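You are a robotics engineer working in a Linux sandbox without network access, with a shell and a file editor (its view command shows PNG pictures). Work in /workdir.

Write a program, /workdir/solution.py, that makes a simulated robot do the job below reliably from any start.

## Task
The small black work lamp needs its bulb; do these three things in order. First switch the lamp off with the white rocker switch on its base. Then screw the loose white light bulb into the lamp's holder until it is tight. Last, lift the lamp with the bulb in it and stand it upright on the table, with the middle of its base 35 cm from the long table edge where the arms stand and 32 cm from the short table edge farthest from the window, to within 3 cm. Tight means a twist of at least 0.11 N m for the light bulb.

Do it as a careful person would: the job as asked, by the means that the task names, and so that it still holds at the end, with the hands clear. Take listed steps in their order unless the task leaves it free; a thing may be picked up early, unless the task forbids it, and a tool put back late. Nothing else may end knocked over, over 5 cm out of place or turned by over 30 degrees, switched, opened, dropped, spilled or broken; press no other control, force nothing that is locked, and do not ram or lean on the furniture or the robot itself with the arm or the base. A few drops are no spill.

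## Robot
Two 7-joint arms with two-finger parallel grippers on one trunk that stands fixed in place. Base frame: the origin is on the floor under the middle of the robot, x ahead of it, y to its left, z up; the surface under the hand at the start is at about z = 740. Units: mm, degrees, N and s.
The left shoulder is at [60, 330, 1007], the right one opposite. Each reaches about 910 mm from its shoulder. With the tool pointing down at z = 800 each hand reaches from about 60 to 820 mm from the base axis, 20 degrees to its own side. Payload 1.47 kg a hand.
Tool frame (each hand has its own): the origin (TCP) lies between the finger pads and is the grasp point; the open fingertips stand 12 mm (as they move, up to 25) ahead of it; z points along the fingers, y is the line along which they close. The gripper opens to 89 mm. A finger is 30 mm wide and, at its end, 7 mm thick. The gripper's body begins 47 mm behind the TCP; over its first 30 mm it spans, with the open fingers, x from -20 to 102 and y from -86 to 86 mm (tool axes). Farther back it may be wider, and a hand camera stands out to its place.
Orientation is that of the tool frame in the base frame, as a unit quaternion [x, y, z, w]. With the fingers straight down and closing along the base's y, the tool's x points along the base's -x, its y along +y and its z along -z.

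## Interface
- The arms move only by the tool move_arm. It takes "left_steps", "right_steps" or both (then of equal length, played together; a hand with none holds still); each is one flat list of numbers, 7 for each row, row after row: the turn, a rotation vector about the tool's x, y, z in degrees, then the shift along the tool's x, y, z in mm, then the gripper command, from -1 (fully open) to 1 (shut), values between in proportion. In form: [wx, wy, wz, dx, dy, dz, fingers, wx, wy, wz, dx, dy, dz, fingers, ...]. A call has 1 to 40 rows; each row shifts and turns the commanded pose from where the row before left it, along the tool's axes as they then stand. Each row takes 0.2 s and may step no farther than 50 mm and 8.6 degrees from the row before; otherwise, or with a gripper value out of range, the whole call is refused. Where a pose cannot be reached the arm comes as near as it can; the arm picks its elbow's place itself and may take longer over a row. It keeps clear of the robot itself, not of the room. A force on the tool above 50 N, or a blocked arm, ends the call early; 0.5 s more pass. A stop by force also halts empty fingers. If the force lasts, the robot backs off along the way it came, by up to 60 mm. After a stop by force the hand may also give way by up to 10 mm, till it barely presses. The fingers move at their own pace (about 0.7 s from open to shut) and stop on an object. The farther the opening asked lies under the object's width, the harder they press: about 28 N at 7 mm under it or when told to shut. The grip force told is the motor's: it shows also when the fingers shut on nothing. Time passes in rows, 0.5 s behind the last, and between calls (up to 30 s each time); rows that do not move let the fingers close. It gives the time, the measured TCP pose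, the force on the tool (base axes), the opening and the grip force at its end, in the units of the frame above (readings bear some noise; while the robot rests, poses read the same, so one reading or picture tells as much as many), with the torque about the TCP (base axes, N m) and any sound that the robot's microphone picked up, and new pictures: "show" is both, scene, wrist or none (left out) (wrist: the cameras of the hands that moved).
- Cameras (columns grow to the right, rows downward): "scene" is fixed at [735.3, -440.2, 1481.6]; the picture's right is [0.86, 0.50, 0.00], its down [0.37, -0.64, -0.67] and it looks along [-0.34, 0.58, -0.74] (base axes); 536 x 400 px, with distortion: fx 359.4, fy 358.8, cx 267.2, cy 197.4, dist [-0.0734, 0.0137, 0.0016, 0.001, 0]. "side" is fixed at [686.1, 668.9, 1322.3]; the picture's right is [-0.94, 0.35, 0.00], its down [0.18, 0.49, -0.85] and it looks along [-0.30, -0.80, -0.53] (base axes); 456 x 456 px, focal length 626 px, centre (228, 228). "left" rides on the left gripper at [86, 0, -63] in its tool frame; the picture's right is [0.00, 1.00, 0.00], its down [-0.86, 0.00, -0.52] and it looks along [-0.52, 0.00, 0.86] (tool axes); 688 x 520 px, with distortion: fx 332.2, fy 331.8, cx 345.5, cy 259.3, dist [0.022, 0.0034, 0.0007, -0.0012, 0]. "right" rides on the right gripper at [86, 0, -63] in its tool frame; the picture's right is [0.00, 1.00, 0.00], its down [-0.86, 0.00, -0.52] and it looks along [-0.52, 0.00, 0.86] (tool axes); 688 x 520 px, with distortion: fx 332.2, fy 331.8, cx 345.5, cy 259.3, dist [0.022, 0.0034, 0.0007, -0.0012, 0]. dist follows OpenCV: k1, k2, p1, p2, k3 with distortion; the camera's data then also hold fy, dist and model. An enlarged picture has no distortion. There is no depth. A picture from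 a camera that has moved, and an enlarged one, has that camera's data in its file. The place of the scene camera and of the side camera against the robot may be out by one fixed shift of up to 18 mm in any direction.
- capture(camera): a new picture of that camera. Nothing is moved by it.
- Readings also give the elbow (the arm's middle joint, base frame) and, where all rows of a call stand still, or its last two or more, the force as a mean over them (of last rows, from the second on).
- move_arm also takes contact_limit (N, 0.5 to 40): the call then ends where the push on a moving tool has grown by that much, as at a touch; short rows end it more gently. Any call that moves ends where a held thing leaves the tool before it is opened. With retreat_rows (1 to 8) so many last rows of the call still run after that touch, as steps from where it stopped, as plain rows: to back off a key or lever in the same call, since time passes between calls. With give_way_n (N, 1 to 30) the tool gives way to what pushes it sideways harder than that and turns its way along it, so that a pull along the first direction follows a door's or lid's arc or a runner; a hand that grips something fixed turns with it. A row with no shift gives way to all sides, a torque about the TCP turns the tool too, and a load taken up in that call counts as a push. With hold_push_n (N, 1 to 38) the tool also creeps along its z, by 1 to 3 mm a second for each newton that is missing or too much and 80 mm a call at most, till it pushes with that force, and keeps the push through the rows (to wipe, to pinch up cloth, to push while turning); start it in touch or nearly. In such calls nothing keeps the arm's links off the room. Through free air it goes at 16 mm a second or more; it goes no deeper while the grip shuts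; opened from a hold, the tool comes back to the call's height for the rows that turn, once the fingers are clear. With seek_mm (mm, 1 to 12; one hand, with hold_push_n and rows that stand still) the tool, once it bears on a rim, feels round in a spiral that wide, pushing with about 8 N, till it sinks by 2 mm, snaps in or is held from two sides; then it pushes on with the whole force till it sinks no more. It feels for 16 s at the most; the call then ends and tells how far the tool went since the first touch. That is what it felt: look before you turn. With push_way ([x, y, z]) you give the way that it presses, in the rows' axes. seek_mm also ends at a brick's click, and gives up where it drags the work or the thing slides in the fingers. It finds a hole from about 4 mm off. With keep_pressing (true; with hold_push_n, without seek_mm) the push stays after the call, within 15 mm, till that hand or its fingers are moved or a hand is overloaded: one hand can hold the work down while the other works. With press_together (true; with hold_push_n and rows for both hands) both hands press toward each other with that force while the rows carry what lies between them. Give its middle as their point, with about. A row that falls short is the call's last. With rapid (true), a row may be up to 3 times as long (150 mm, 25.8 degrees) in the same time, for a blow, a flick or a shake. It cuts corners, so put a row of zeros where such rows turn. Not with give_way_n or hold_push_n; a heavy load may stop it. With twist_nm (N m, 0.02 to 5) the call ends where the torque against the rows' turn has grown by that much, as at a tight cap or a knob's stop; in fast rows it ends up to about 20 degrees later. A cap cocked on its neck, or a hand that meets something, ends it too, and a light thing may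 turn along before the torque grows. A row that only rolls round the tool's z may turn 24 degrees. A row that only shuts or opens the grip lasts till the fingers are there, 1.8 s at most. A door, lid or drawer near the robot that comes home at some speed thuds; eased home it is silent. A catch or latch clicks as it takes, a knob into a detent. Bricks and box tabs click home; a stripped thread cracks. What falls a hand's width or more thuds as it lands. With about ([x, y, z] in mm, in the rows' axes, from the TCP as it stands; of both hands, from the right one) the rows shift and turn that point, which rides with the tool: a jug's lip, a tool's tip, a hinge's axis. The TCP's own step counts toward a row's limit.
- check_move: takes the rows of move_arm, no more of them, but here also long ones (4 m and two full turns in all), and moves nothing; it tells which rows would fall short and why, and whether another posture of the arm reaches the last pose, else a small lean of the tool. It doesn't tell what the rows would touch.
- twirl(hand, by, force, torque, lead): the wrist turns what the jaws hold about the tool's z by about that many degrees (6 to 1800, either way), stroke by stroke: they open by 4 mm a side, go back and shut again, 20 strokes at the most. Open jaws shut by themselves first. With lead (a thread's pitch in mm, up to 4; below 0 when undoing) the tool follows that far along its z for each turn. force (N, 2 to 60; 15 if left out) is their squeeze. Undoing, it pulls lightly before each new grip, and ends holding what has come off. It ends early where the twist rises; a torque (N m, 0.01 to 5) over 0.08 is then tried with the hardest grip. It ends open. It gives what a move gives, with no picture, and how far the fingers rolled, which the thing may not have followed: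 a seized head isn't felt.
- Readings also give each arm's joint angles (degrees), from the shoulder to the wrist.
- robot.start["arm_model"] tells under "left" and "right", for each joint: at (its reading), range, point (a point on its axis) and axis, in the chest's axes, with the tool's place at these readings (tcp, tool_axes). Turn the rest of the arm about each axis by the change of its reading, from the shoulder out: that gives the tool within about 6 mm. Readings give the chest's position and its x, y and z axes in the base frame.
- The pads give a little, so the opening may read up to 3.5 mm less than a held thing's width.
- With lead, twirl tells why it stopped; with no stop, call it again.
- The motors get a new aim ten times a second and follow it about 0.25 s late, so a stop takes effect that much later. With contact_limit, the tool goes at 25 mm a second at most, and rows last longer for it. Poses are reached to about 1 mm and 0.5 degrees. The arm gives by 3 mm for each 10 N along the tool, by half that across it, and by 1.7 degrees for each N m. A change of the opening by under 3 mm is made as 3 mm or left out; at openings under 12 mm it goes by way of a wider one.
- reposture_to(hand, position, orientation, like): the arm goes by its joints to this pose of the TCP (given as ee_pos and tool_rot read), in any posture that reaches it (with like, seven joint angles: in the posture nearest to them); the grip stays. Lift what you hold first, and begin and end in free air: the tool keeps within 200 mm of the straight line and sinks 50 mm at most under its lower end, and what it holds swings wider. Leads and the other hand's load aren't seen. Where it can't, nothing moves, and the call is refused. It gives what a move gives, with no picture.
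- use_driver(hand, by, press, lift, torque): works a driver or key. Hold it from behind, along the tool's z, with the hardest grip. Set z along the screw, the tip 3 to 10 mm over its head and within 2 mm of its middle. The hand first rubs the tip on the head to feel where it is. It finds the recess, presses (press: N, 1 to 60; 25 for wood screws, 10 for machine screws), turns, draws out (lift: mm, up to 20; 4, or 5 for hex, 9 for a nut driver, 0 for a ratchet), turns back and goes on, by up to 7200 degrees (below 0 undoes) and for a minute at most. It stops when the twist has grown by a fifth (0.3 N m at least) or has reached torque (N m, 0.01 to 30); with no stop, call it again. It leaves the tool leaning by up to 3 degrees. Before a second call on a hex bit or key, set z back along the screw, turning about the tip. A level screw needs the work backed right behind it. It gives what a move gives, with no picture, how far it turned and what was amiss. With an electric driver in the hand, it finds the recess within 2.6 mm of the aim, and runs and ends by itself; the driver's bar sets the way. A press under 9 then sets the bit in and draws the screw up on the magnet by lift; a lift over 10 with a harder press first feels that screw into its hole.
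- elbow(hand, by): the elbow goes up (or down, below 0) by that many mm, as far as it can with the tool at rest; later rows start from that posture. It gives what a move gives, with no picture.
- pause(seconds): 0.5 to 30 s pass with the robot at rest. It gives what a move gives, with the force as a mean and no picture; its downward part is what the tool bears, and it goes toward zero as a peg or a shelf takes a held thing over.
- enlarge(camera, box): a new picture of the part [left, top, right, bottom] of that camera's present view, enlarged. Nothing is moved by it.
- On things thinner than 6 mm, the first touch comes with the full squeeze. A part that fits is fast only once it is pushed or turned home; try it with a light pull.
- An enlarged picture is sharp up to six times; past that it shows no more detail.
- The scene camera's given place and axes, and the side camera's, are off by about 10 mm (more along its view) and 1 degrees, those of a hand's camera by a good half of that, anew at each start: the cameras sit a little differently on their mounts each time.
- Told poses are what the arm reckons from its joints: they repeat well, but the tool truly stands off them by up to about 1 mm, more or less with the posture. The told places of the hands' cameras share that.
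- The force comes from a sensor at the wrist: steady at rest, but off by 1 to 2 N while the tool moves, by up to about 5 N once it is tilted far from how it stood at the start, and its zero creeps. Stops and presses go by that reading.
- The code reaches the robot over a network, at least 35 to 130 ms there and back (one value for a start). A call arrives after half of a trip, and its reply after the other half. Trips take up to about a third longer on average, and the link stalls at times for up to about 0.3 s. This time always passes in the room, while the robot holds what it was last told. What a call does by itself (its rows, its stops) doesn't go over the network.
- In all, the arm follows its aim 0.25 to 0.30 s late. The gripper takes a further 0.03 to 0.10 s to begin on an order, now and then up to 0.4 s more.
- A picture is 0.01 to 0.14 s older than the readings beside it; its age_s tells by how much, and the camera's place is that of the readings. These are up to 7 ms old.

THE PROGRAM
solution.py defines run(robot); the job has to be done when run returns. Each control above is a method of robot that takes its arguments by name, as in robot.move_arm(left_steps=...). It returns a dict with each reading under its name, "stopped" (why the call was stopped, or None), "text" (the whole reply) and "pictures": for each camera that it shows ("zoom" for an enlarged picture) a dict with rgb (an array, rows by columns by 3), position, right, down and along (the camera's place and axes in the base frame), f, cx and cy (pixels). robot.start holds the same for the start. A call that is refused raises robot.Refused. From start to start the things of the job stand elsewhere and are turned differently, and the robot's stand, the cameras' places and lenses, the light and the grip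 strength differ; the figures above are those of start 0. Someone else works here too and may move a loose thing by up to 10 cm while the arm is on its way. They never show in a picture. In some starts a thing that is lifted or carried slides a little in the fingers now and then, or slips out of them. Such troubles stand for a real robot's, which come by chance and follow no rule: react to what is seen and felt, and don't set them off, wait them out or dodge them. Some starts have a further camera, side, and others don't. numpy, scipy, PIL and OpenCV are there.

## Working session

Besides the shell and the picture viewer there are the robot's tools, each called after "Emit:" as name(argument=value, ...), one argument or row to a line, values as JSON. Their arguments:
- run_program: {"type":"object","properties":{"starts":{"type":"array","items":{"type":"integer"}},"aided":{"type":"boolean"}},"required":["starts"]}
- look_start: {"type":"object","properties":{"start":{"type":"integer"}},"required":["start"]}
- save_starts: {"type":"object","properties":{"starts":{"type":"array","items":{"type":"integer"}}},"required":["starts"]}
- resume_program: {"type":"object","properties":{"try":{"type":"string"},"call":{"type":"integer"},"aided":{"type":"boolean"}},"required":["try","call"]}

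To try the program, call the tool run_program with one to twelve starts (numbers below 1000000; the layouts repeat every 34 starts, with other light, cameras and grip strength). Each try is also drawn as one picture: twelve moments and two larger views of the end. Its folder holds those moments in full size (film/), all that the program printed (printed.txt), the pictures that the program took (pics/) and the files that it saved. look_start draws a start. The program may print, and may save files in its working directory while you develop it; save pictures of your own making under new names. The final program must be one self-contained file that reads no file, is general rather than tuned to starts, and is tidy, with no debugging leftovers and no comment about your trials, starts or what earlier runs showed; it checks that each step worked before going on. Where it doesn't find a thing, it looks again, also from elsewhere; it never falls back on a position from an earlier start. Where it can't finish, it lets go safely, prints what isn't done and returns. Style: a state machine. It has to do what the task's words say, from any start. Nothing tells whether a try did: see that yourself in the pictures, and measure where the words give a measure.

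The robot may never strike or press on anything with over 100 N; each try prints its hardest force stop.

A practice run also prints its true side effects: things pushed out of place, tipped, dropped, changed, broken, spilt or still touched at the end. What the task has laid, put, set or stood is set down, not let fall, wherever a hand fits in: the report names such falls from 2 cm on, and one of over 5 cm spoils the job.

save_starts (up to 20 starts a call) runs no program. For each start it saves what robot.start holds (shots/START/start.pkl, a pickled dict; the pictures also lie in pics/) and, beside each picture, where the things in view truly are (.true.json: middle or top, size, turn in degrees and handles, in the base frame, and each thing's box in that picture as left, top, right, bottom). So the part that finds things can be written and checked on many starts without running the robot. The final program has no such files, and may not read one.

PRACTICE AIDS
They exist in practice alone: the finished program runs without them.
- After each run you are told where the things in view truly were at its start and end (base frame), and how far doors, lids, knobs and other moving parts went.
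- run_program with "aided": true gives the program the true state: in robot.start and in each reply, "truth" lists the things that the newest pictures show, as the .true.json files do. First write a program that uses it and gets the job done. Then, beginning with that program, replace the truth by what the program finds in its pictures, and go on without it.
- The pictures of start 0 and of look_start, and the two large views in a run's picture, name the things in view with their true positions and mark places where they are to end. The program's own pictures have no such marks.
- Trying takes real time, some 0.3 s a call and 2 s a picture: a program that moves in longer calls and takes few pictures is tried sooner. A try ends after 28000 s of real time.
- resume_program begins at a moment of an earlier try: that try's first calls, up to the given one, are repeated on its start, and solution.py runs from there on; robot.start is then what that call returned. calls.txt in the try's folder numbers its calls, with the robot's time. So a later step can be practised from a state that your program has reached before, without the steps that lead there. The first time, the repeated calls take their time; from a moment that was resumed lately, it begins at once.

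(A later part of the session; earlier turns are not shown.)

```bash
cd /workdir && cat src/d_fit.py
```

```text
def globe_rim(eye, radius):
    """Points and tangents of the outline that a globe round the origin has from `eye`."""
    sight, share = unit(eye), radius / np.linalg.norm(eye, axis=-1, keepdims=True)
    a, angles = unit(np.cross(sight, [0.6, 0.8, 0.0])), np.radians(np.arange(0, 360, 6.0))[:, None]
    out = np.cos(angles) * a + np.sin(angles) * np.cross(sight, a)
    return radius * (share * sight + np.sqrt(1 - share ** 2) * out), np.cross(sight, out)


class Shape:
    """A solid of revolution: its outline (height, radius), its crisp circles, and a globe round the origin.

    `flanks` are the ranges of height over which its sides show as edges; `marks` are two heights on its axis.
    """

    def __init__(self, outline, circles, flanks, marks, globe=0.0):
        self.heights, self.radii = np.array(outline, float).T
        self.circles, self.flanks, self.globe = circles, flanks, globe
        self.marks = np.outer(marks, UP)
        height, radius = np.mgrid[-150:200, 0:150]
        self.field = ndimage.distance_transform_edt((radius > self.radius(height)) & (np.hypot(height, radius) >= globe))
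        rings = [*outline, *((globe * np.sin(a), globe * np.cos(a)) for a in np.radians([0, 45, 85]) if globe)]
        self.hull = np.concatenate([r * heading(np.arange(0, 360, 30.0)) + h * UP for h, r in rings])

    def radius(self, height):
        return np.interp(height, self.heights, self.radii, left=-1, right=-1)

    def distance(self, points):
        cells = [points[..., 2] + 150, np.hypot(points[..., 0], points[..., 1])]
        return ndimage.map_coordinates(self.field, cells, order=1, mode="nearest")

    def hides(self, points, eye):
        ray = points[..., None, :] + np.arange(2.0, 130.0, 2.0)[:, None] * unit(eye - points)[..., None, :]
        inside = np.hypot(ray[..., 0], ray[..., 1]) < self.radius(ray[..., 2]) - 0.7
        return (inside | (np.linalg.norm(ray, axis=-1) < self.globe - 0.7)).any(-1)

    def contour(self, eye):
        """Points and tangents of the edges that are seen from `eye`, all in the solid's own frame."""
        points, tangents = [], []
        for height, radius in self.circles:
            out = heading(np.linspace(0, 360, int(20 + radius), endpoint=False))
            points.append(radius * out + height * UP)
            tangents.append(np.cross(UP, out))
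        for low, high in self.flanks:
            height = np.arange(low, high, 2.5)
            radius = self.radius(height)
            slope = self.radius(height + 0.5) - self.radius(height - 0.5)
            cosine = (radius + slope * (eye[2] - height)) / np.hypot(*eye[:2])
            seen = np.abs(cosine) < 1
            for sign in (-1, 1):
                out = heading(azimuth(eye) + sign * np.degrees(np.arccos(cosine[seen])))
                points.append(radius[seen, None] * out + height[seen, None] * UP)
                tangents.append(unit(slope[seen, None] * out + UP))
        if self.globe:
            rim, along = globe_rim(eye, self.globe)
            free = (rim[:, 2] > self.heights[-1]) & ~self.hides(rim, 2 * rim - eye)
            points.append(rim[free])
            tangents.append(along[free])
        points, tangents = np.concatenate(points), np.concatenate(tangents)
        seen = ~self.hides(points, eye)
        return points[seen], tangents[seen]


RIM_HEIGHT, CAP_DEPTH, GLOBE_RADIUS = 101.0, 78.3, 26.9
INSERTED, SEATED, PITCH = 161.5, 154.3, 3.6
HOLDER_WIDTH, HOLDER_GRIP_HEIGHT = 36.6, 78.0
UPRIGHT, LYING_TILT = np.eye(3), 78.3
GLOBE_STEPS = np.arange(-24.0, 24.1, 0.7)
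LAMP = Shape([(0, 38.5), (13, 38.5), (16, 5), (53.4, 5), (53.5, 18.3), (RIM_HEIGHT, 18.3)], flanks=[(56, 99)],
             circles=[(RIM_HEIGHT, 18.35), (RIM_HEIGHT, 13.5), (53.5, 18.3), (1, 38.5), (12.7, 38.5)], marks=(10, RIM_HEIGHT))
BULB = Shape([(-CAP_DEPTH, 12.0), (-53.1, 12.5), (-44, 13.8), (-34, 18.2), (-29, 19.8), (-15, 22.3)], globe=GLOBE_RADIUS,
             flanks=[(-71, -54), (-52, -18)], circles=[(-53.1, 12.4), (-72.7, 12.0)], marks=(0, -60))


class Thing:
    """A shape at rest in one place, and what the cameras saw of it there."""

    def __init__(self, shape, pose):
        self.shape, self.pose, self.sightings = shape, pose, []

    @property
    def hull(self):
        return self.pose.place(self.shape.hull)

    def distance(self, points):
        return self.shape.distance(self.pose.local(points))

    def hides(self, points, eye):
        return self.shape.hides(self.pose.local(points), self.pose.local(eye))


class Edges:
    """The edges in a picture, at the scale that things have near `point`."""

    def __init__(self, view, point):
        self.view = view
        self.scale = view.f / np.linalg.norm(point - view.eye)
        blurred = cv2.GaussianBlur(np.dstack([view.light, 1.5 * view.blueness]), (0, 0), max(0.25 * self.scale, 0.5))
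        self.slopes = [cv2.Sobel(blurred, cv2.CV_32F, *order) * self.scale / 8 for order in ((1, 0), (0, 1))]

    def strength(self, uv, normals):
        across = sum(self.view.pixels(self.slopes[k], uv) * normals[..., k, None] for k in (0, 1))
        return np.linalg.norm(across, axis=-1)

    def merit(self, uv, normals):
        """How well each contour lies on edges that stand out from the texture beside them."""
        on, left, right = (np.tanh(self.strength(uv + d * self.scale * normals, normals) / 0.15) for d in (0, -2.5, 2.5))
        return np.sum(on - (left + right) / 2, axis=-1) / max(uv.shape[-2], 50)

    def globe(self, middle, spread):
        """The likeliest centre of the globe on a grid round the pose `middle`; `spread` holds the steps along its axes."""
        view, merits = self.view, []
        centres = middle.place(np.array(list(itertools.product(*spread))))
        for part in np.array_split(centres[:, None], len(spread[0])):
            uv = view.project(part + globe_rim(view.eye - part, GLOBE_RADIUS)[0])
            merits.append(self.merit(uv, unit(uv - view.project(part))))
        return centres[np.concatenate(merits).argmax()]

    def bulb_merit(self, pose):
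        points, tangents = BULB.contour(pose.local(self.view.eye))
        return self.merit(*self.view.outline(pose.place(points), tangents @ pose.axes.T))


def loose_bulb_guesses(view, seen):
    """The likeliest poses of a standing and of a lying bulb whose globe shows about in the direction of `seen`."""
    lying = [about_z(side) @ turn([0.0, np.radians(LYING_TILT), 0.0]) for side in range(0, 360, 3)]
    for height, attitudes in ((CAP_DEPTH, [UPRIGHT]), (GLOBE_RADIUS, lying)):
        middle = seen + (view.eye - seen) * (TABLE_Z + height - seen[2]) / (view.eye[2] - seen[2])
        edges = Edges(view, middle)
        globe = edges.globe(Pose(middle, UPRIGHT), [GLOBE_STEPS, GLOBE_STEPS, (-3, 0, 3)])
        yield max((Pose(globe, axes) for axes in attitudes), key=edges.bulb_merit)


def held_bulb_guess(view, tool, axes):
    """The likeliest pose of a bulb that may have slid in the fingers: first of its globe, then of its neck."""
    edges = Edges(view, tool.origin)
    globe = edges.globe(tool, [GLOBE_STEPS, (-1.2, 0, 1.2), GLOBE_STEPS])
    sight, found = unit(view.eye - globe), []
    rolls = np.array([turn(a * sight) for a in np.radians(np.arange(-35, 35.1))])
    for pitch in np.radians(np.arange(-36, 36.1, 1.5)):
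        pitched = turn(pitch * unit(np.cross(sight, axes[:, 2]))) @ axes
        points, tangents = BULB.contour((view.eye - globe) @ pitched)
        merit = edges.merit(*view.outline(globe + points @ (rolls @ pitched).swapaxes(1, 2), tangents @ (rolls @ pitched).swapaxes(1, 2)))
        found.append((merit.max(), rolls[merit.argmax()] @ pitched))
    return Pose(globe, max(found, key=lambda entry: entry[0])[1])


class Fit:
    """A shape laid onto the edges of one picture.

    It is sought within `search` mm of the guessed poses and may tilt by about `tilt` degrees; the things in
    `screens` may hide parts of it. `support` is the share of its contour on which an edge was found.
    """

    def __init__(self, view, shape, guesses, search, tilt=1.0, screens=()):
        self.view, self.shape, self.screens = view, shape, screens
        edges = Edges(view, guesses[0].origin)
        self.scale = edges.scale
        self.pose = guess = max((self.slide(edges, guess, search) for guess in guesses), key=lambda found: found[0])[1]
        for reach in (3.0, 2.0, 1.2, 1.0):
            self.snap(edges, reach)
            self.settle(guess, tilt)
        self.support = np.sum(np.abs(self.misses(self.pose)) < 0.5) / max(self.count, 50)

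    @property
    def pose(self):
        """Kept relative to the camera, so that it follows when the camera's calibration gets better."""
        eye, axes = self.view.camera()
        return Pose(eye + self.relative.origin @ axes, axes.T @ self.relative.axes)

    @pose.setter
    def pose(self, pose):
        eye, axes = self.view.camera()
        self.relative = Pose(axes @ (pose.origin - eye), axes @ pose.axes)

    def trace(self, pose):
        """The contour's points in sight, their pixels and its normals there."""
        points, tangents = self.shape.contour(pose.local(self.view.eye))
        uv, normals = self.view.outline(pose.place(points), tangents @ pose.axes.T)
        seen = np.all((uv > 3) & (uv < self.view.size - 4), axis=1)
        for thing in (self.view.hand, *self.screens):
            seen &= ~thing.hides(pose.place(points), self.view.eye)
        return points[seen], uv[seen], normals[seen]

    def slide(self, edges, guess, search):
        steps = np.arange(-search, search + 0.1, 0.6)
        shifts = np.stack(np.meshgrid(steps, steps), -1).reshape(-1, 1, 2)
        eye, axes = self.view.camera()
        best = -1.0, guess
        for farther in np.arange(-(search // 4), search // 4 + 1) * 4.0:
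            pose = guess.shifted(farther * unit(guess.origin - eye))
            points, uv, normals = self.trace(pose)
            depth = (pose.place(points) - eye) @ axes[2]
            score = np.concatenate([edges.merit(uv + self.view.f * row / depth[:, None], normals)
                                    for row in np.array_split(shifts, 8)])
            if score.max() > best[0]:
                best = score.max(), pose.shifted(shifts[score.argmax(), 0] @ axes[:2])
        return best

    def snap(self, edges, reach):
        points, uv, normals = self.trace(self.pose)
        offsets = np.arange(-reach, reach + 0.01, 0.1)
        line = uv[:, None] + self.scale * offsets[:, None] * normals[:, None]
        strength = edges.strength(line, normals[:, None])
        peak = np.argmax(strength * np.exp(-(offsets / reach) ** 2), axis=1)
        rows = np.arange(len(uv))
        for _ in range(4):
            around = np.clip(peak[:, None] + [-1, 0, 1], 0, len(offsets) - 1)
            peak = around[rows, strength[rows[:, None], around].argmax(1)]
        good = (strength[rows, peak] > 0.05) & (peak > 0) & (peak < len(offsets) - 1)
        self.count = len(uv)
        self.points, self.normals, self.found = points[good], normals[good], line[rows, peak][good]

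    def misses(self, pose):
        """How far, in mm, the edges found lie from the shape at that pose."""
        return np.sum((self.view.project(pose.place(self.points)) - self.found) * self.normals, axis=1) / self.scale

    def settle(self, guess, tilt):
        start = self.pose

        def moved(x):
            return Pose(start.origin + x[:3], turn(np.radians(x[3:])) @ start.axes)

        def residuals(x):
            pose = moved(x)
            drift = np.degrees(turn_vector(pose.axes @ guess.axes.T))
            return np.r_[soften(self.misses(pose) / 0.3), (pose.origin - guess.origin) / 5, drift / tilt]

        self.pose = moved(least_squares(residuals, np.zeros(6), max_nfev=15).x)


def calibrate(mounts, things):
    """Finds the cameras' mounting errors and the things' places that agree best with all sightings."""
    usual = np.array([4, 4, 10, 0.008, 0.008, 0.008])
    split = 6 * len(mounts)

    def residuals(x):
        trial = {id(mount): error * usual for mount, error in zip(mounts, x[:split].reshape(-1, 6))}
        out = [x[:split]]
        for thing, shift in zip(things, x[split:].reshape(-1, 2)):
            marks = thing.pose.place(thing.shape.marks) + np.r_[shift, 0]
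            for fit in thing.sightings:
                eye, axes = fit.view.camera(trial[id(fit.view.mount)])
                misses = (marks - eye) @ axes.T - fit.relative.place(thing.shape.marks)
                out.append(2 * soften((misses / [1.0, 1.0, 2.0]).ravel()))
        return np.concatenate(out)

    x = least_squares(residuals, np.r_[np.ravel(np.divide(mounts, usual)), np.zeros(2 * len(things))], max_nfev=60).x
    for mount, error in zip(mounts, x[:split].reshape(-1, 6)):
        mount[:] = error * usual
    for thing, shift in zip(things, x[split:].reshape(-1, 2)):
        thing.pose = thing.pose.shifted(np.r_[shift, 0])
```

```bash
cd /workdir && cat src/g_arm.py
```

```text
# ---------------------------------------------------------------- the arms

OPEN, AJAR, SHUT = 89.0, 72.0, 0.0
CAMERA_PLACE = np.array([86.0, 0.0, -63.0])
CAMERA_AXES = unit(np.array([[0.0, 1.0, 0.0], [-0.855, 0.0, -0.518], [-0.518, 0.0, 0.855]]))
CAMERA_DIP = 58.8


class Gripper:
    """The gripper at one opening, with its camera and the wrist, as boxes and as points all over them."""

    def __init__(self, width):
        self.reach = tip = np.interp(width, [35, 54, 71, 89], [24.5, 22.0, 18.5, 12.0])
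        pad = width / 2
        finger = [(-15, 15, pad, pad + 6.5, tip - 40, tip, 10), (-8, 8, pad + 6, pad + 13, tip - 50, tip - 8, 10),
                  (-14, 14, pad + 6, pad + 27, -46, -20, 14)]
        body = [(-14, 14, 30, 50 + 0.41 * width, -68, -33, 14), (-25, 25, 0, 50, -80, -46, 13),
                (-35, 35, 0, 50, -150, -80, 25), (-55, -32, 0, 15, -118, -78, 20), (70, 108, 0, 15, -100, -62, 13),
                (37, 80, 0, 13, -125, -90, 22), (-35, 35, 0, 35, -290, -150, 35)]
        half = np.concatenate([list(itertools.product(*(np.linspace(a, b, int(np.ceil((b - a) / box[6])) + 1)
                                                        for a, b in zip(box[0:6:2], box[1:6:2])))) for box in finger + body])
        self.points = np.unique(np.r_[half, half * [1, -1, 1]], axis=0)
        self.lows, self.highs = np.array(finger)[:, 0:6:2] - 1, np.array(finger)[:, 1:6:2] + 1

    def hides(self, points, eye):
        ray = points[:, None] + np.linspace(0, 1, 100)[:, None] * (eye - points)[:, None]
        ray[..., 1] = np.abs(ray[..., 1])
        return np.all((ray[..., None, :] > self.lows) & (ray[..., None, :] < self.highs), axis=-1).any((1, 2))


class Arm:
    """One arm: its readings, its motions, and a model of its joints that tells where a motion will take them."""

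    def __init__(self, robot, readings, side):
        self.robot, self.readings, self.side = robot, readings, side
        self.opening, self.heard = OPEN, ""
        self.load = np.zeros((0, 3))
        self.mount = np.zeros(6)
        model = readings["arm_model"][side]
        chest = Pose(np.array(readings["chest position"]), np.array(readings["chest axes"]).T)
        self.rest, self.limits = np.radians(model["at"]), np.radians(model["range"]).T
        self.pivots, self.hinges = chest.place(np.array(model["point"])), unit(np.array(model["axis"]) @ chest.axes.T)
        self.rest_pose = Pose(chest.place(np.array(model["tcp"])), self.pose.axes)
        self.shoulder = self.pivots[0]

    def read(self, name):
        return np.array(self.readings[f"{self.side}_{name}"], float)

    @property
    def pose(self):
        return Pose(self.read("ee_pos"), Rotation.from_quat(self.read("tool_rot")).as_matrix())

    @property
    def joints(self):
        return np.radians(self.read("joint angles"))

    @property
    def hand(self):
        return Thing(Gripper(self.read("width")), self.pose)

    def forward(self, joints):
        """The tool's pose, and a point and the axis of each joint."""
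        rotation, shift = np.eye(3), np.zeros(3)
        pivots, hinges = np.empty((7, 3)), np.empty((7, 3))
        for k in range(7):
            pivots[k], hinges[k] = rotation @ self.pivots[k] + shift, rotation @ self.hinges[k]
            rotation = rotation @ turn(self.hinges[k] * (joints[k] - self.rest[k]))
            shift = pivots[k] - rotation @ self.pivots[k]
        return Pose(rotation @ self.rest_pose.origin + shift, rotation @ self.rest_pose.axes), pivots, hinges

    def forearm(self, joints):
        """Points inside the forearm and the wrist's housing, which is wide along the sixth joint's axis."""
        _, pivots, hinges = self.forward(joints)
        back = hinges[4] * np.sign(hinges[4] @ (pivots[3] - pivots[4]))
        return np.array([pivots[4] + along * back + aside * hinges[5] for along in range(0, 300, 60) for aside in (-45, 45)])

    def solve(self, joints, goal, swivel=None):
        """The least change of `joints` that reaches the nearby pose `goal`; `swivel` draws the third joint that way."""
        for _ in range(2 if swivel is None else 4):
            pose, pivots, hinges = self.forward(joints)
            jacobian = np.vstack([np.cross(hinges, pose.origin - pivots).T / 300, hinges.T])
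            error = np.r_[(goal.origin - pose.origin) / 300, turn_vector(goal.axes @ pose.axes.T)]
            drift = np.zeros(7)
            if swivel is not None:
                drift[2] = np.clip(np.radians(swivel) - joints[2], -0.15, 0.15)
            step = np.linalg.solve(jacobian @ jacobian.T + 1e-4 * np.eye(6), error - jacobian @ drift)
            joints = joints + drift + jacobian.T @ step
        return joints

    def follow(self, joints, poses):
        """The postures that the arm goes through along `poses`, or None where it can't do so with ease."""
        postures = []
        for pose in poses:
            before, joints = joints, self.solve(joints, pose)
            room = np.minimum(joints - self.limits[0], self.limits[1] - joints)
            room_before = np.minimum(before - self.limits[0], self.limits[1] - before)
            cramped = (room < np.radians(4)) & (room < room_before)
            if cramped.any() or np.abs(joints - before).max() > np.radians(22) or joints[3] < np.radians(40):
                return None
            postures.append(joints)
        return postures

    def postures(self, goal):
        """Elbow-up postures that reach `goal`."""
        for swivel in (0, -30, 30):
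            joints = self.rest
            for pose in path([self.rest_pose, goal], 40, 12) + [goal]:
                joints = self.solve(joints, pose, swivel)
            joints = self.solve(joints, goal)
            joints[::2] = np.radians(wrap(np.degrees(joints[::2])))
            if max(self.forward(joints)[0].gap(goal)) < 1:
                yield joints

    def call(self, control, **arguments):
        try:
            reply = getattr(self.robot, control)(**arguments)
        except self.robot.Refused as refusal:
            raise Trouble(f"{control} was refused ({refusal})") from refusal
        self.readings.update({name: value for name, value in reply.items() if name.startswith(("left_", "right_"))})
        self.heard = str(reply.get("heard"))
        return reply

    def rows(self, poses, step=40.0, angle=8.0):
        poses = [self.pose] + path([self.pose, *poses], step, angle)
        fingers = 1 - 2 * self.opening / OPEN
        return [[*np.degrees(turn_vector(a.axes.T @ b.axes)), *a.local(b.origin), fingers] for a, b in zip(poses, poses[1:])]

    def move(self, poses, step=40.0, angle=8.0, **stops):
        """Goes through `poses` in straight lines; gives the reason if the motion was stopped."""
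        rows = self.rows(poses, step, angle)
        for k in range(0, len(rows), 40):
            steps = {f"{self.side}_steps": np.ravel(rows[k:k + 40]).tolist()}
            stopped = self.call("move_arm", **steps, **stops)["stopped"]
            if stopped:
                return stopped
        return None

    def go(self, poses, step=40.0, angle=8.0, **stops):
        """A motion through free air, which has to arrive."""
        stopped = self.move(poses, step, angle, **stops)
        distance, angle = self.pose.gap(poses[-1])
        if stopped or distance > 12 or angle > 5:
            raise Trouble(f"the {self.side} hand did not get there ({stopped or 'out of reach'})")

    def creep(self, poses):
        """A slow motion close to things, which ends at a touch."""
        self.go(poses, 5, 5, contact_limit=12)

    def settle(self, goal):
        for _ in range(2):
            distance, angle = self.pose.gap(goal)
            if distance > 1.0 or angle > 0.8:
                self.go([goal], 10, 4)

    def grip(self, opening):
        self.opening = opening
        self.move([self.pose])
        return float(self.read("width"))

    def reposture(self, pose, joints):
        self.call("reposture_to", hand=self.side, position=pose.origin.tolist(), like=np.degrees(joints).tolist(),
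                  orientation=Rotation.from_matrix(pose.axes).as_quat().tolist())
        if self.pose.gap(pose)[0] > 12:
            raise Trouble(f"the {self.side} arm did not change its posture")

    def go_home(self):
        """Takes an easy posture with the fingers down, in front of the shoulder."""
        home = Pose(on_table(self.shoulder + 340 * heading(10 * np.sign(self.shoulder[1])), 330), leaning(180, 0))
        self.reposture(home, next(self.postures(home), self.rest))

    def change_posture(self, pose, joints):
        try:
            self.reposture(pose, joints)
        except Trouble:
            self.go_home()
            self.reposture(pose, joints)

    def force_at_rest(self):
        self.call("pause", seconds=0.5)
        return self.read("force")

    def press_down(self, most):
        """Presses in short, slow pushes until something clicks or the force is `most`; tells whether it clicked."""
        unloaded = self.force_at_rest()
        for _ in range(18):
            stopped = self.move([self.pose.shifted(-2 * UP)], 0.7)
            if stopped or "click" in self.heard or (self.read("force") - unloaded)[2] > most:
                break
        return "click" in self.heard

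    def view(self, points=None):
        """A picture of the hand's camera: all of it, or enlarged round `points`."""
        if points is None:
            return View(self.call("capture", camera=self.side)["pictures"][self.side], self.mount, self.hand)
        picture = self.readings["pictures"][self.side]
        local = (self.pose.local(points) - CAMERA_PLACE) @ CAMERA_AXES.T - self.mount[:3]
        uv = picture["f"] * local[:, :2] / np.maximum(local[:, 2:], 1.0) + [picture["cx"], picture["cy"]]
        size = np.array(picture["rgb"].shape[1::-1])
        extent = size * min(1.0, np.max((np.ptp(uv, axis=0) + 50) / size))
        corner = np.clip((uv.min(0) + uv.max(0) - extent) / 2, 0, size - extent)
        box = np.r_[corner, corner + extent].astype(int).tolist()
        return View(self.call("enlarge", camera=self.side, box=box)["pictures"]["zoom"], self.mount, self.hand)
```

```bash
cd /workdir && cat src/k_job.py
```

```text
# ---------------------------------------------------------------- the job

PRESS_FORCES = 14, 25, 38
PUSH = 9.0
SNUG_TWIST, TIGHT_TWIST = 0.11, 0.17
TIGHTENING_STEP, TIGHTENING_STEPS = 2.5, 8
PATIENCE = 12


class Job:
    """Each state is a method that does one step, checks it, and gives the next state. Trouble leads to `recover`."""

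    def __init__(self, robot):
        readings = dict(robot.start)
        self.arms = [Arm(robot, readings, side) for side in ("left", "right")]
        self.planner = Planner(self.arms)
        self.sight = Sight(self.arms, self.planner)
        self.switched_off = self.inserted = self.tight = self.placed = self.clicked = False
        self.arm = self.held_bulb = self.held_lamp = None
        self.goal = self.socket_side = self.unwound_yaws = self.picked_at = self.stroke = self.way = None
        self.screwed = 0.0
        self.count = Counter()

    def run(self):
        state = self.survey
        while state and self.count["troubles"] < PATIENCE + 4:
            try:
                state = state()
            except Trouble as trouble:
                print(f"{state.__name__}: {trouble}")
                self.count["troubles"] += 1
                state = self.recover
        steps = {"switching the lamp off": self.switched_off, "screwing the bulb in": self.tight,
                 "standing the lamp at its place": self.placed}
        undone = [step for step, done in steps.items() if not done]
        print(f"Not done: {', '.join(undone)}." if undone else "The job is done.")

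    # ---- helpers

    @property
    def foot(self):
        return self.sight.lamp.pose.origin

    @property
    def patient(self):
        return max(self.count["troubles"], self.count["carries"]) < PATIENCE

    @property
    def free_arms(self):
        return [arm for arm in self.arms if not len(arm.load)]

    def near_arms(self, point):
        return sorted(self.arms, key=lambda arm: np.linalg.norm(arm.shoulder - point) - 200 * (arm is self.arm))

    def approach(self, options, opening, **how):
        option = self.planner.approach(options, opening, **how)
        self.arm = option.arm
        return option

    def take_hold(self, width, what):
        if abs(self.arm.grip(SHUT) - width) > 4.5:
            raise Trouble(f"the {what} is not between the fingers")

    def note_held_bulb(self, pose):
        """Notes where the bulb is while the hand has it; None when the hand has it no more."""
        self.held_bulb = pose and self.arm.pose.relative(pose)
        self.arm.load = self.held_bulb.place(BULB.hull) if pose else np.zeros((0, 3))

    def measure_held_bulb(self, view):
        last = self.arm.pose.absolute(self.held_bulb)
        pose = self.sight.measure_bulb(view, [last, held_bulb_guess(view, self.arm.pose, last.axes)], 2)
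        self.note_held_bulb(pose)
        return pose

    def measure_held_lamp(self):
        """Notes how the lamp hangs in the fingers, and gives how far it has sunk since the last look."""
        last = self.arm.pose.absolute(self.held_lamp)
        lamp = fit_lamp(self.arm.view(last.place(LAMP.hull)), last, 12, [Thing(BULB, last.shifted(SEATED * last.axes[:, 2]))])
        aloft = lamp.support > 0.55 and lamp.pose.origin[2] > TABLE_Z + LAMP_LIFT - 15
        if not aloft or abs(self.arm.read("width") - HOLDER_WIDTH) > 4.5:
            raise Trouble("the lamp slid in the fingers")
        self.held_lamp = self.arm.pose.relative(lamp.pose)
        return last.origin[2] - lamp.pose.origin[2]

    def bear_down(self, unloaded, push):
        """Presses the lamp straight onto the table, so that it neither turns along nor tilts."""
        for _ in range(5):
            excess = self.arm.read("force") - unloaded - push * UP
            if np.linalg.norm(excess) < 2.2:
                return
            self.arm.move([self.arm.pose.shifted(np.clip(excess * [0.25, 0.25, 0.5], -3, 3))], 1.5)

    def twist(self, degrees, rate, **stops):
        """Turns the held bulb clockwise and follows its thread down; tells whether the turn was stopped."""
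        start = self.arm.pose
        angles = np.linspace(0, degrees, int(np.ceil(degrees / rate)) + 1)[1:]
        stopped = self.arm.move([start.turned(-a, start.origin).shifted(-a / 360 * PITCH * UP) for a in angles], **stops)
        self.screwed -= np.degrees(turn_vector(self.arm.pose.axes @ start.axes.T)[2])
        return bool(stopped)

    def tighten(self, unloaded, untwisted):
        """Turns on in small steps, pressing harder at each; tells whether the wrist came to feel a tight bulb at rest."""
        for step in range(TIGHTENING_STEPS):
            self.bear_down(unloaded, PUSH + 1.5 * step)
            self.twist(TIGHTENING_STEP, TIGHTENING_STEP / 2)
            if (self.arm.read("ft_torque") - untwisted)[2] > TIGHT_TWIST:
                return True
        return False

    def next_step(self):
        if not self.switched_off:
            return self.press_switch
        if not self.inserted:
            return self.insert_bulb if self.held_bulb else self.pick_bulb
        return self.inspect_lamp if self.tight else self.reach_bulb

    # ---- states: finding the things

    def survey(self):
        sight = self.sight
        sight.survey(self.free_arms)
        (bare, likeness), (crowned, crown) = (best_place([lamp_likeness(view, GRID, with_bulb) for view in sight.surveyed])
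                                              for with_bulb in (False, True))
        if max(likeness, crown) < 0.3:
            raise Trouble("the lamp was not found")
        self.inserted = crown > 0.62 and not self.held_bulb
        sight.things.clear()
        if self.inserted:
            sight.expect_assembled(crowned, (INSERTED + SEATED) / 2)
        else:
            sight.expect("lamp", Pose(bare, UPRIGHT))
            self.tight, self.screwed = False, 0.0
        return self.study_lamp

    def study_lamp(self):
        sight = self.sight
        fits = [sight.measure_lamp(sight.look_at_lamp([arm], side + np.array([0, 15, -15, 30, -30])))
                for arm in self.free_arms[::-1] for side in (185, 255)]
        if sight.read_switch(fits) < -0.15 * len(fits):
            self.switched_off = False
        if self.goal is None:
            self.goal, self.socket_side = measure_table(sight.views)
        turns = unwinding_turns(sight.latest(len(fits)), self.foot, sight.yaw, self.socket_side)
        self.unwound_yaws = [sight.yaw + degrees for degrees in turns]
        return self.next_step() if self.inserted or self.held_bulb else self.find_bulb

    def find_bulb(self):
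        self.sight.find_bulb()
        return self.next_step()

    # ---- states: the switch

    def press_switch(self):
        planned = self.foot
        options = press_options(self.planner, self.free_arms, planned, self.sight.yaw)
        arm, (ready, pressed), _ = self.planner.approach(options, SHUT, margins=(10, 2, 6))
        self.sight.measure_lamp(arm)
        if np.linalg.norm(self.foot - planned) > 4:
            raise Trouble("the lamp has moved")
        above = pressed.shifted(self.foot - planned + 9 * UP)
        arm.creep([above])
        arm.settle(above)
        self.clicked = arm.press_down(PRESS_FORCES[min(self.count["presses"], 2)])
        self.count["presses"] += 1
        arm.go([above, ready], 15)
        self.sight.expect("lamp", self.sight.lamp.pose)
        return self.check_switch

    def check_switch(self):
        sight = self.sight
        offness = sight.read_switch([sight.measure_lamp(sight.look_at_switch(self.planner.working))])
        self.switched_off = offness > (-0.1 if self.clicked else max(0.3 - 0.1 * self.count["presses"], 0.0))
        if not self.switched_off and self.count["presses"] >= len(PRESS_FORCES):
            raise Trouble("the switch is still on")
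        return self.next_step()

    # ---- states: the bulb

    def pick_bulb(self):
        planned = self.sight.bulb.pose
        options = pick_options(self.planner, self.near_arms(planned.origin), planned, self.foot)
        arm, (_, grasp, lifted, *_), _ = self.approach(options, AJAR, margins=(2 if self.count["troubles"] else 15, 3, 3))
        bulb = self.sight.measure_bulb(arm.view(self.sight.bulb.hull), [planned], 8)
        grasp = grasp.shifted(bulb.origin - planned.origin)
        arm.creep([grasp.shifted(-45 * grasp.axes[:, 2]), grasp])
        arm.settle(grasp)
        self.take_hold(2 * GLOBE_RADIUS, "bulb")
        del self.sight.things["bulb"]
        self.picked_at = on_table(bulb.origin)
        self.note_held_bulb(bulb)
        arm.go([lifted], 20)
        return self.insert_bulb

    def insert_bulb(self):
        arm, sight = self.arm, self.sight
        self.measure_held_bulb(arm.view(arm.pose.place(1.3 * arm.load)))
        wanted = azimuth(arm.pose.axes[:, 0]) - 35 * (self.count["insertions"] % 3)
        options = [Option(arm, insertion(self.held_bulb, self.foot, side), side)
                   for side in sorted(SIDES, key=lambda side: abs(wrap(side - wanted)))]
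        side = self.approach(options, 2 * GLOBE_RADIUS, step=25).detail
        self.measure_held_bulb(arm.view(arm.pose.place(1.3 * arm.load)))
        mouth = self.foot + RIM_HEIGHT * UP
        for _ in range(4):
            arm.creep([holding(self.held_bulb, on_table(mouth, HOVER_HEIGHT), side)])
            view = arm.view(np.r_[sight.lamp.hull, arm.pose.place(arm.load)])
            bulb = self.measure_held_bulb(view)
            lamp = Fit(view, LAMP, [sight.lamp.pose], 10, screens=[Thing(BULB, bulb)])
            if lamp.support < 0.55:
                raise Trouble("the holder is not where it was expected")
            mouth = lamp.pose.place(RIM_HEIGHT * UP)
            miss = (mouth - bulb.place(-CAP_DEPTH * UP)) * [1, 1, 0]
            if np.linalg.norm(miss) < 1.5 and bulb.axes[2, 2] > np.cos(np.radians(1.5)):
                break
        self.count["insertions"] += 1
        aim = arm.pose.shifted(miss)
        arm.move([aim.shifted(-2 * UP), aim.shifted(-32 * UP)], 2, contact_limit=6)
        height = arm.pose.place(self.held_bulb.origin)[2] - TABLE_Z
        if height > INSERTED + 4:
            raise Trouble("the cap did not go into the holder")
        arm.grip(AJAR)
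        self.note_held_bulb(None)
        sight.expect_assembled(self.foot, INSERTED)
        sight.measure_assembled(arm)
        self.inserted = True
        return self.reach_bulb

    def reach_bulb(self):
        globe = self.sight.bulb.pose.origin
        self.stroke = self.approach(stroke_options(self.planner, self.near_arms(globe), globe), AJAR).detail
        return self.grip_bulb

    def grip_bulb(self):
        self.sight.measure_assembled(self.arm)
        self.arm.settle(swing(self.stroke, self.sight.bulb.pose.origin)[0])
        return self.screw_bulb

    def screw_bulb(self):
        arm = self.arm
        unloaded, untwisted = arm.force_at_rest(), arm.read("ft_torque")
        self.take_hold(2 * GLOBE_RADIUS, "bulb")
        self.bear_down(unloaded, PUSH)
        stopped = self.twist(self.stroke.span - TIGHTENING_STEPS * TIGHTENING_STEP, 5, twist_nm=SNUG_TWIST)
        snug = stopped or (arm.read("ft_torque") - untwisted)[2] > SNUG_TWIST
        firm = snug and self.tighten(unloaded, untwisted)
        arm.grip(AJAR)
        if firm:
            self.tight = self.sight.measure_assembled(arm)[1] < SEATED + (3.0 if self.screwed > 650 else 1.5)
            if not self.tight:
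                raise Trouble("the bulb binds before it is seated")
            return self.inspect_lamp
        if self.screwed > 1100:
            raise Trouble("the bulb does not get tight")
        arm.go(swing(self.stroke, self.sight.bulb.pose.origin)[:1])
        return self.grip_bulb

    # ---- states: the lamp

    def inspect_lamp(self):
        lamp, _ = self.sight.measure_assembled(self.sight.look_at_switch(self.near_arms(self.foot)))
        if self.sight.read_switch([lamp]) < -0.15:
            raise Trouble("the switch looks on again")
        upright = lamp.pose.axes[2, 2] > np.cos(np.radians(2.5))
        self.placed = self.count["carries"] > 0 and upright and np.linalg.norm(self.foot - self.goal) < 12
        return self.finish if self.placed or not self.patient else self.lift_lamp

    def lift_lamp(self):
        planned, winding = self.foot, self.unwound_yaws[0] - self.sight.yaw
        options = carry_options(self.near_arms((planned + self.goal) / 2), planned, self.goal, winding)
        arm, (_, take, lifted, *way, _, _), _ = self.approach(options, AJAR)
        self.sight.measure_assembled(arm)
        take, lifted = take.shifted(self.foot - planned), lifted.shifted(self.foot - planned)
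        arm.creep([take])
        arm.settle(take)
        self.take_hold(HOLDER_WIDTH, "holder")
        self.held_lamp = arm.pose.relative(self.sight.lamp.pose)
        arm.go([lifted], 8)
        self.count["carries"] += 1
        self.measure_held_lamp()
        self.way = path([arm.pose, *way], 5, 3)
        return self.carry_lamp

    def carry_lamp(self):
        """Carries the lamp a short way on, and looks whether it has slid; a stop without a slide is a tug of the cord."""
        arm = self.arm
        start, stretch, self.way = arm.pose, self.way[:8], self.way[8:]
        stopped = arm.move(stretch, 6.5, 4, contact_limit=3.5)
        if self.measure_held_lamp() < 2 and stopped:
            arm.go(path([arm.pose, start], 5, 3)[:4], 6.5, 4)
            self.count["tugs"] += 1
            if self.count["tugs"] % 2 == 0:
                self.unwound_yaws.reverse()
            raise Trouble("the lamp was held back on its way")
        return self.carry_lamp if self.way else self.set_lamp_down

    def set_lamp_down(self):
        arm, held, self.held_lamp = self.arm, self.held_lamp, None
        arm.move([Pose(on_table(arm.pose.origin, HOLDER_GRIP_HEIGHT - 8), arm.pose.axes)], 2, contact_limit=10)
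        arm.grip(AJAR)
        self.sight.yaw += azimuth(-arm.pose.axes[:, 2]) % 360 - azimuth(-held.axes[2]) % 360
        self.sight.expect_assembled(on_table(arm.pose.origin), SEATED)
        arm.creep([stepped_back(arm.pose)])
        return self.inspect_lamp

    # ---- states: after trouble, and at the end

    def recover(self):
        if self.held_lamp:
            return self.set_lamp_down
        if self.held_bulb and abs(self.arm.grip(SHUT) - 2 * GLOBE_RADIUS) > 6:
            self.note_held_bulb(None)
        for arm in self.arms:
            if arm in self.free_arms and 20 < arm.read("width") < AJAR - 5:
                arm.grip(AJAR)
            self.planner.park(arm)
        if self.patient:
            return self.survey
        return self.put_bulb_back if self.held_bulb else None

    def put_bulb_back(self):
        options = [Option(self.arm, [holding(self.held_bulb, self.picked_at + (CAP_DEPTH + up) * UP, side) for up in (40, -5)])
                   for side in SIDES]
        arm, (_, down), _ = self.approach(options, 2 * GLOBE_RADIUS, step=25)
        arm.move([down], 2, contact_limit=4)
        arm.grip(AJAR)
        self.note_held_bulb(None)
        return self.finish

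    def finish(self):
        for arm in self.arms:
            self.planner.park(arm)


def run(robot):
    Job(robot).run()
```

```bash
cd /workdir && cat src/i_sight.py src/j_options.py src/e_rocker.py
```

```text
# ---------------------------------------------------------------- seeing

STATIONS = [((300, 170, -15), (450, 160, 8), (430, 170, 25)), ((290, 200, -5), (400, 240, 14), (480, 150, 22))]


def looking(arm, target, side, dip, distance, roll):
    """The option of looking down at `target` from azimuth `side`, the camera rolled about its line of sight."""
    sight = -heading(side) * np.cos(np.radians(dip)) - UP * np.sin(np.radians(dip))
    axes = turn(np.radians(roll) * sight) @ leaning(side, CAMERA_DIP - dip)
    return Option(arm, [Pose(target - distance * sight - axes @ CAMERA_PLACE, axes)])


def fit_lamp(view, guess, search, screens=()):
    """The lamp's fit near `guess`; where that is poor, the lamp is also sought leaning to any side."""
    fits = [Fit(view, LAMP, [guess], search, 2.0, screens)]
    if fits[0].support < 0.6:
        holder = guess.place(HOLDER_GRIP_HEIGHT * UP)
        tilts = [turn(np.radians(7) * axis) @ guess.axes for axis in heading(np.arange(0, 360, 45.0))]
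        fits.append(Fit(view, LAMP, [Pose(holder - HOLDER_GRIP_HEIGHT * axes[:, 2], axes) for axes in tilts], search, 3.0, screens))
    return max(fits, key=lambda fit: fit.support)


class Sight:
    """What the cameras have found out about the lamp, the bulb and the room."""

    def __init__(self, arms, planner):
        self.arms, self.planner, self.things = arms, planner, planner.things
        self.views, self.surveyed, self.sighted = planner.room.views, [], []
        self.looks, self.surveys = Counter(), 0
        self.yaw = 0.0
        for arm in arms:
            planner.room.add(View(arm.readings["pictures"][arm.side], arm.mount, arm.hand))

    @property
    def lamp(self):
        return self.things["lamp"]

    @property
    def bulb(self):
        return self.things["bulb"]

    def latest(self, count):
        return list(self.views)[-count:]

    def expect(self, name, pose):
        self.things[name] = Thing(LAMP if name == "lamp" else BULB, pose)
        self.planner.room.leave_out(pose.origin, 50 if name == "lamp" else 40)

    def expect_assembled(self, foot, height):
        self.expect("lamp", Pose(foot, UPRIGHT))
        self.expect("bulb", Pose(foot + height * UP, UPRIGHT))

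    def survey(self, arms):
        """Looks over the table from six stations, from other ones every second time."""
        self.surveys += 1
        for (x, y, lean), sign in itertools.product(STATIONS[1 - self.surveys % 2], (1, -1)):
            arm = max(arms, key=lambda arm: sign * arm.shoulder[1])
            station = Pose(on_table((x, sign * y), 335), leaning(180, lean))
            self.planner.approach([Option(arm, [station])], OPEN, alone=len(arms) == 1)
            self.planner.room.add(arm.view())
        self.surveyed = self.latest(6)

    def look(self, arms, target, sides):
        """Brings one of the hands' cameras to look at `target` from one of the azimuths `sides`; gives that arm."""
        options = [looking(arm, target, side, dip, distance, roll) for distance in (240, 300) for side in sides
                   for dip in (50, 58) for roll in (0, 30, -30) for arm in arms]
        arm = self.planner.approach(options, OPEN, margins=(20, 25, 25)).arm
        self.planner.room.add(arm.view())
        return arm

    def look_at_lamp(self, arms, sides):
        return self.look(arms, self.lamp.pose.place(33 * UP), sides)

    def look_at_switch(self, arms):
        sides = sorted(range(90, 271, 15), key=lambda side: abs(abs(wrap(side - self.yaw)) - 70) + abs(side - 220) / 4)
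        return self.look_at_lamp(arms, sides[:5])

    def measure_lamp(self, arm):
        """Measures the standing lamp from where the hand is, which also improves the cameras' calibration."""
        screens = [thing for thing in self.things.values() if thing is not self.lamp]
        fit = Fit(arm.view(self.lamp.hull), LAMP, [self.lamp.pose], 20, screens=screens)
        if fit.support < 0.6:
            raise Trouble("the lamp is not where it was expected")
        shift = (fit.pose.origin - self.lamp.pose.origin) * [1, 1, 0]
        if self.looks[arm] >= 2 and np.linalg.norm(shift) > 4:
            self.expect("lamp", self.lamp.pose.shifted(shift))
        if not self.lamp.sightings:
            self.sighted.append(self.lamp)
        self.lamp.sightings.append(fit)
        self.looks[arm] += 1
        calibrate([each.mount for each in self.arms], self.sighted)
        return fit

    def read_switch(self, fits):
        """Notes how the lamp is turned, and gives how much its rocker looks switched off."""
        reading = read_rocker(fits)
        if not reading:
            raise Trouble("the switch was not seen")
        self.yaw += wrap(reading[0] - self.yaw)
        return reading[1]

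    def measure_bulb(self, view, guesses, search):
        """Measures the bulb while it is out of the lamp, on the table or in the hand."""
        fit = max((Fit(view, BULB, [guess], search, 5.0, [self.lamp]) for guess in guesses), key=lambda fit: fit.support)
        if fit.support < 0.55:
            raise Trouble("the bulb is not where it was expected")
        return fit.pose

    def find_bulb(self):
        """Finds the loose bulb, standing or lying, in the last survey and measures it from near by."""
        found = [(*best_place([globe_likeness(view, GRID + height * UP) for view in self.surveyed]), height)
                 for height in (CAP_DEPTH, GLOBE_RADIUS)]
        foot, likeness, height = max(found, key=lambda place: place[1])
        if likeness < 0.3:
            raise Trouble("the bulb was not found")
        globe = foot + height * UP
        self.expect("bulb", Pose(globe, UPRIGHT))
        wanted = (225, 170, 260, 130)[(self.surveys - 1) % 4]
        arm = self.look(self.arms, globe, sorted(range(120, 271, 15), key=lambda side: abs(side - wanted)))
        view = arm.view(on_table(globe) + np.r_[80 * heading(np.arange(0, 360, 45.0)), [110 * UP]])
        self.expect("bulb", self.measure_bulb(view, loose_bulb_guesses(view, globe), 8))
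        self.planner.room.leave_out(self.bulb.pose.place(-55 * UP), 28)

    def measure_assembled(self, arm):
        """Measures the lamp with the bulb in its holder; gives the lamp's fit and the height of the globe."""
        view = arm.view(np.r_[self.lamp.hull, self.bulb.hull])
        lamp = fit_lamp(view, self.lamp.pose, 15, [self.bulb])
        if lamp.support < 0.55:
            raise Trouble("the lamp is not where it was expected")
        guess = Pose(lamp.pose.place((self.bulb.pose.origin[2] - TABLE_Z) * UP), lamp.pose.axes)
        bulb = Fit(view, BULB, [guess], 8, 2.0, [Thing(LAMP, lamp.pose)])
        if bulb.support < 0.5:
            raise Trouble("the bulb is not in the holder")
        height = lamp.pose.local(bulb.pose.place(-45 * UP))[2] + 45
        foot = on_table(lamp.pose.place(HOLDER_GRIP_HEIGHT * UP))
        self.expect_assembled(foot if np.linalg.norm(foot - self.lamp.pose.origin) > 2.5 else self.lamp.pose.origin, height)
        return lamp, height


# ---------------------------------------------------------------- ways of doing the steps

SIDES = 240, 210, 270, 180, 150, 120, 90
HOVER_HEIGHT = RIM_HEIGHT + CAP_DEPTH + 6
LAMP_LIFT = 43.0
Stroke = namedtuple("Stroke", "lean side span")


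def press_options(planner, arms, foot, yaw):
    """Tool poses in which the lowest edge of the shut fingertips holds the rocker's outer end down, best first."""
    spot, ahead, beside = Pose(foot, about_z(yaw)).place(on_rocker([(5.3, 0), (6.3, 0), (5.3, 1)], ROCKER_OFF))
    normal = np.cross(ahead - spot, beside - spot)
    gripper = Gripper(SHUT)
    tip = np.array([(x, y, gripper.reach) for x in (-15, 15) for y in (-6.5, 6.5)])
    backs = tip * [0.55, 2, 1] - 8 * UP
    poses, costs = [], []
    for side, lean, roll in itertools.product(range(0, 360, 10), (20, 30, 40, 50), range(-180, 180, 15)):
        axes = leaning(side, lean, roll)
        heights = tip @ axes.T @ normal
        weights = np.exp(heights.min() - heights)
        proud = (backs @ axes.T @ normal).min() - heights.min()
        if proud > -0.5:
            poses.append(Pose(spot - axes @ (weights @ tip / weights.sum()), axes))
            costs.append(lean / 60 - 0.3 * np.cos(np.radians(side - 180)) - 0.2 * min(weights.sum(), 2) - 0.3 * min(proud, 2.5))
    body = gripper.points[gripper.points[:, 2] < 5]
    room, things, _ = np.minimum(*(planner.gaps([pose.shifted(up * UP) for pose in poses], body) for up in (0, 15)))
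    merit = np.minimum(room, 45) / 25 + np.minimum(things, 13) / 5 - costs
    return [Option(arm, [poses[k].shifted(45 * UP - 65 * poses[k].axes[:, 2]), poses[k]])
            for k in np.argsort(-merit) if things[k] >= 5 for arm in arms]


def holding(held, globe, side):
    """The tool pose that has the bulb, `held` in the tool frame, upright at `globe`, the camera at azimuth `side`."""
    down = -held.axes[:, 2]
    outward = unit(CAMERA_PLACE - (CAMERA_PLACE @ down) * down)
    axes = about_z(side) @ np.array([outward, np.cross(-down, outward), -down])
    return Pose(globe - axes @ held.origin, axes)


def insertion(held, foot, side):
    return [holding(held, foot + height * UP, side) for height in (HOVER_HEIGHT + 20, INSERTED)]


def lying_grasps(planner, bulb):
    """Holds across a lying bulb's globe with the camera toward its cap; the roomiest and most endwise come first."""
    side = azimuth(bulb.axes[:, 2])
    grasps = [Pose(bulb.origin + 8 * UP, about_z(side + skew) @ turn([np.radians(cant), 0.0, 0.0]) @ leaning(0, lean, 180))
              for skew, cant, lean in itertools.product(range(-36, 37, 12), (0, 10, -10), (45, 35, 25, 15, 0))]
    room = planner.gaps(grasps, Gripper(AJAR).points)[0]
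    merit = np.minimum(room, 20) / 15 + [(bulb.axes[:, 2] @ grasp.axes) @ (0, 0, -1) for grasp in grasps]
    return [grasps[k] for k in np.argsort(-merit)]


def pick_options(planner, arms, bulb, foot):
    """Holds on the globe with which the cap can be lowered into the lamp at `foot`."""
    standing = bulb.axes[2, 2] > 0.9
    grasps = [Pose(bulb.origin, leaning(side, lean)) for lean in (20, 30) for side in SIDES]
    for grasp, arm in itertools.product(grasps if standing else lying_grasps(planner, bulb), arms):
        poses = [grasp.shifted(-80 * grasp.axes[:, 2]), grasp, Pose(on_table(bulb.origin, HOVER_HEIGHT + 20), grasp.axes)]
        onward = insertion(grasp.relative(bulb), foot, azimuth(grasp.axes[:, 0])) if standing else []
        yield Option(arm, poses + onward)


def swing(stroke, globe):
    return [Pose(globe, leaning(stroke.side - turned, stroke.lean)) for turned in (0, stroke.span)]


def stroke_options(planner, arms, globe):
    """Swings of a leaning hand about the lamp's axis that are clear of the room, best first."""
    sides, found = np.arange(60, 301, 10), []
    for lean in (20, 30):
        room = planner.gaps([Pose(globe, leaning(side, lean)) for side in sides], Gripper(AJAR).points)[0]
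        for (rank, arm), span, k in itertools.product(enumerate(arms), (140, 110, 80, 60), range(len(sides))):
            if k >= span // 10:
                merit = min(room[k - span // 10:k + 1].min(), 40) / 20 + span / 100 - lean / 50
                found.append((merit - abs(sides[k] - span / 2 - 220) / 300 - rank / 2, arm, Stroke(lean, sides[k], span)))
    for _, arm, stroke in sorted(found, key=lambda entry: -entry[0]):
        yield Option(arm, swing(stroke, globe), stroke)


def stepped_back(pose):
    return pose.shifted(-80 * unit(pose.axes[:, 2] * [1, 1, 0]))


def carry_options(arms, foot, goal, winding):
    """Ways to carry the lamp by its holder while turning it by `winding`, which unwinds the cord from its base.

    Where one hold can't turn it far enough, the lamp goes only as far as the cord that is still wound allows.
    """
    most = max(abs(winding) - 25, 0)
    for amount in np.linspace(most, min(most, 40), 1 + int(most // 30)):
        degrees = np.sign(winding) * amount
        shortfall = max(abs(winding - degrees) - 60, 0) / max(np.linalg.norm(goal - foot), 1)
        shift = (goal - foot) * max(1 - shortfall, 0)
        for middle, lean, arm in itertools.product((180, 190, 170, 200, 160, 215, 145, 230, 130, 250, 110), (55, 65), arms):
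            take = Pose(foot + HOLDER_GRIP_HEIGHT * UP, leaning(middle - degrees / 2, lean))
            way = [take.turned(t * degrees, foot).shifted(t * t * shift + LAMP_LIFT * UP) for t in np.linspace(0, 1, 7)]
            put = way[-1].shifted(-LAMP_LIFT * UP)
            yield Option(arm, [stepped_back(take), take, *way, put, stepped_back(put)])


ROCKER_PIVOT = np.array([24.7, 2.1, 17.4])
ROCKER_HALF = np.array([9.65, 6.6])
ROCKER_TOP = 4.4
ROCKER_ON, ROCKER_OFF = 1.5, -18.5


def on_rocker(xy, tilt):
    """Points of the rocker's face, whose outer end is raised by `tilt` degrees, in the frame of the lamp's base."""
    return ROCKER_PIVOT + np.c_[xy, np.full(len(xy), ROCKER_TOP)] @ turn([0.0, -np.radians(tilt), 0.0]).T


def in_picture(fit, points, yaws):
    """Pixels of points on the lamp's base, turned by each of `yaws`, and whether the holder leaves them in sight."""
    turned = np.array([points @ about_z(yaw).T for yaw in yaws])
    return fit.view.project(fit.pose.place(turned)), ~LAMP.hides(turned, fit.pose.local(fit.view.eye))


ROCKER_PATCH = on_rocker(np.array([(a, b) for a in (-7, -2.5, 2.5, 7) for b in (-4.5, 0, 4.5)]), 0)


def rocker_yaw(fits):
    """The lamp's turn at which a white patch lies where its rocker is, and how much of that patch was seen."""
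    yaws = np.arange(0.0, 360.0, 3.0)
    score = np.zeros(len(yaws))
    for fit in fits:
        uv, seen = in_picture(fit, ROCKER_PATCH, yaws)
        white = ramp(fit.view.blueness, 0.1, 0.2) * ramp(fit.view.light, -0.3, -0.1)
        score += np.mean(seen * (2 * fit.view.pixels(white, uv) - 1), axis=1)
    score = ndimage.gaussian_filter1d(score, 1.5, mode="wrap")
    return yaws[score.argmax()], score.max()


def rocker_match(fit, yaws, tilts):
    """How well the outline of the rocker's face fits one picture, for each tilt and each turn of the lamp."""
    view = fit.view
    uv, seen = in_picture(fit, ROCKER_PATCH, [np.mean(yaws)])
    if seen.mean() < 0.3:
        return np.zeros((len(tilts), len(yaws)))
    light, blueness = (np.median(view.pixels(image, uv[seen])) for image in (view.light, view.blueness))
    face = ramp(view.light - light, -0.2, -0.06) * ramp(view.blueness - blueness, -0.16, -0.06)
    corners = np.array([(1, 1), (-1, 1), (-1, -1), (1, -1), (1, 1)]) * ROCKER_HALF
    rim = np.concatenate([np.linspace(a, b, 12)[1:-1] for a, b in zip(corners, corners[1:])])
    outward = np.repeat([(0, 1), (-1, 0), (0, -1), (1, 0)], 10, axis=0)
    slack = np.array(list(itertools.product((-0.6, 0, 0.6), repeat=2)))[:, None, None] * fit.scale
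    table = []
    for tilt in tilts:
        score = 0.0
        for margin in (0.4, 1.0):
            inner, _ = in_picture(fit, on_rocker(rim - margin * outward, tilt), yaws)
            outer, seen = in_picture(fit, on_rocker(rim + margin * outward, tilt), yaws)
            score = score + np.mean(seen * (view.pixels(face, inner + slack) - view.pixels(face, outer + slack)), -1) / 2
        table.append(score.max(0))
    return np.array(table)


def read_rocker(fits):
    """The lamp's turn, and by how much "off" fits better than "on"; None if too little of the rocker was seen."""
    yaw, amount = rocker_yaw(fits)
    if amount < 0.6:
        return None
    yaws = yaw + np.arange(-12, 12.1, 1.0)
    on, off = sum(rocker_match(fit, yaws, (ROCKER_ON, ROCKER_OFF)) for fit in fits)
    return yaws[np.maximum(on, off).argmax()], off.max() - on.max()


CORD_EXIT = -68.0


def unwinding_turns(views, foot, yaw, toward):
    """Turns of the lamp that may make its cord leave toward azimuth `toward`, not wound round the base; likeliest first."""
    def likelihood(degrees):
        out = heading(yaw + CORD_EXIT + np.linspace(0, degrees, 24))
        spots = np.arange(43.0, 110.0, 1.5)[:, None, None] * out + 3 * UP
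        found, seen = 0.0, 0.0
        for view in views:
            free = ~LAMP.hides(spots - 2 * out, view.eye - foot)
            cord = view.sample(view.dark, foot + spots) * view.sample(view.ground.astype(np.float32), foot + spots + 10 * out)
            found, seen = found + free[0] * (cord * free).max(0), seen + free[0]
        return np.sum(found / np.maximum(seen, 1)) / max(np.count_nonzero(seen), 1) - abs(degrees) / 500

    short = wrap(toward - yaw - CORD_EXIT)
    best, other = sorted((short, short - 360 * np.sign(short)), key=likelihood, reverse=True)
    return [best, other] if abs(other) < 250 else [best]
```

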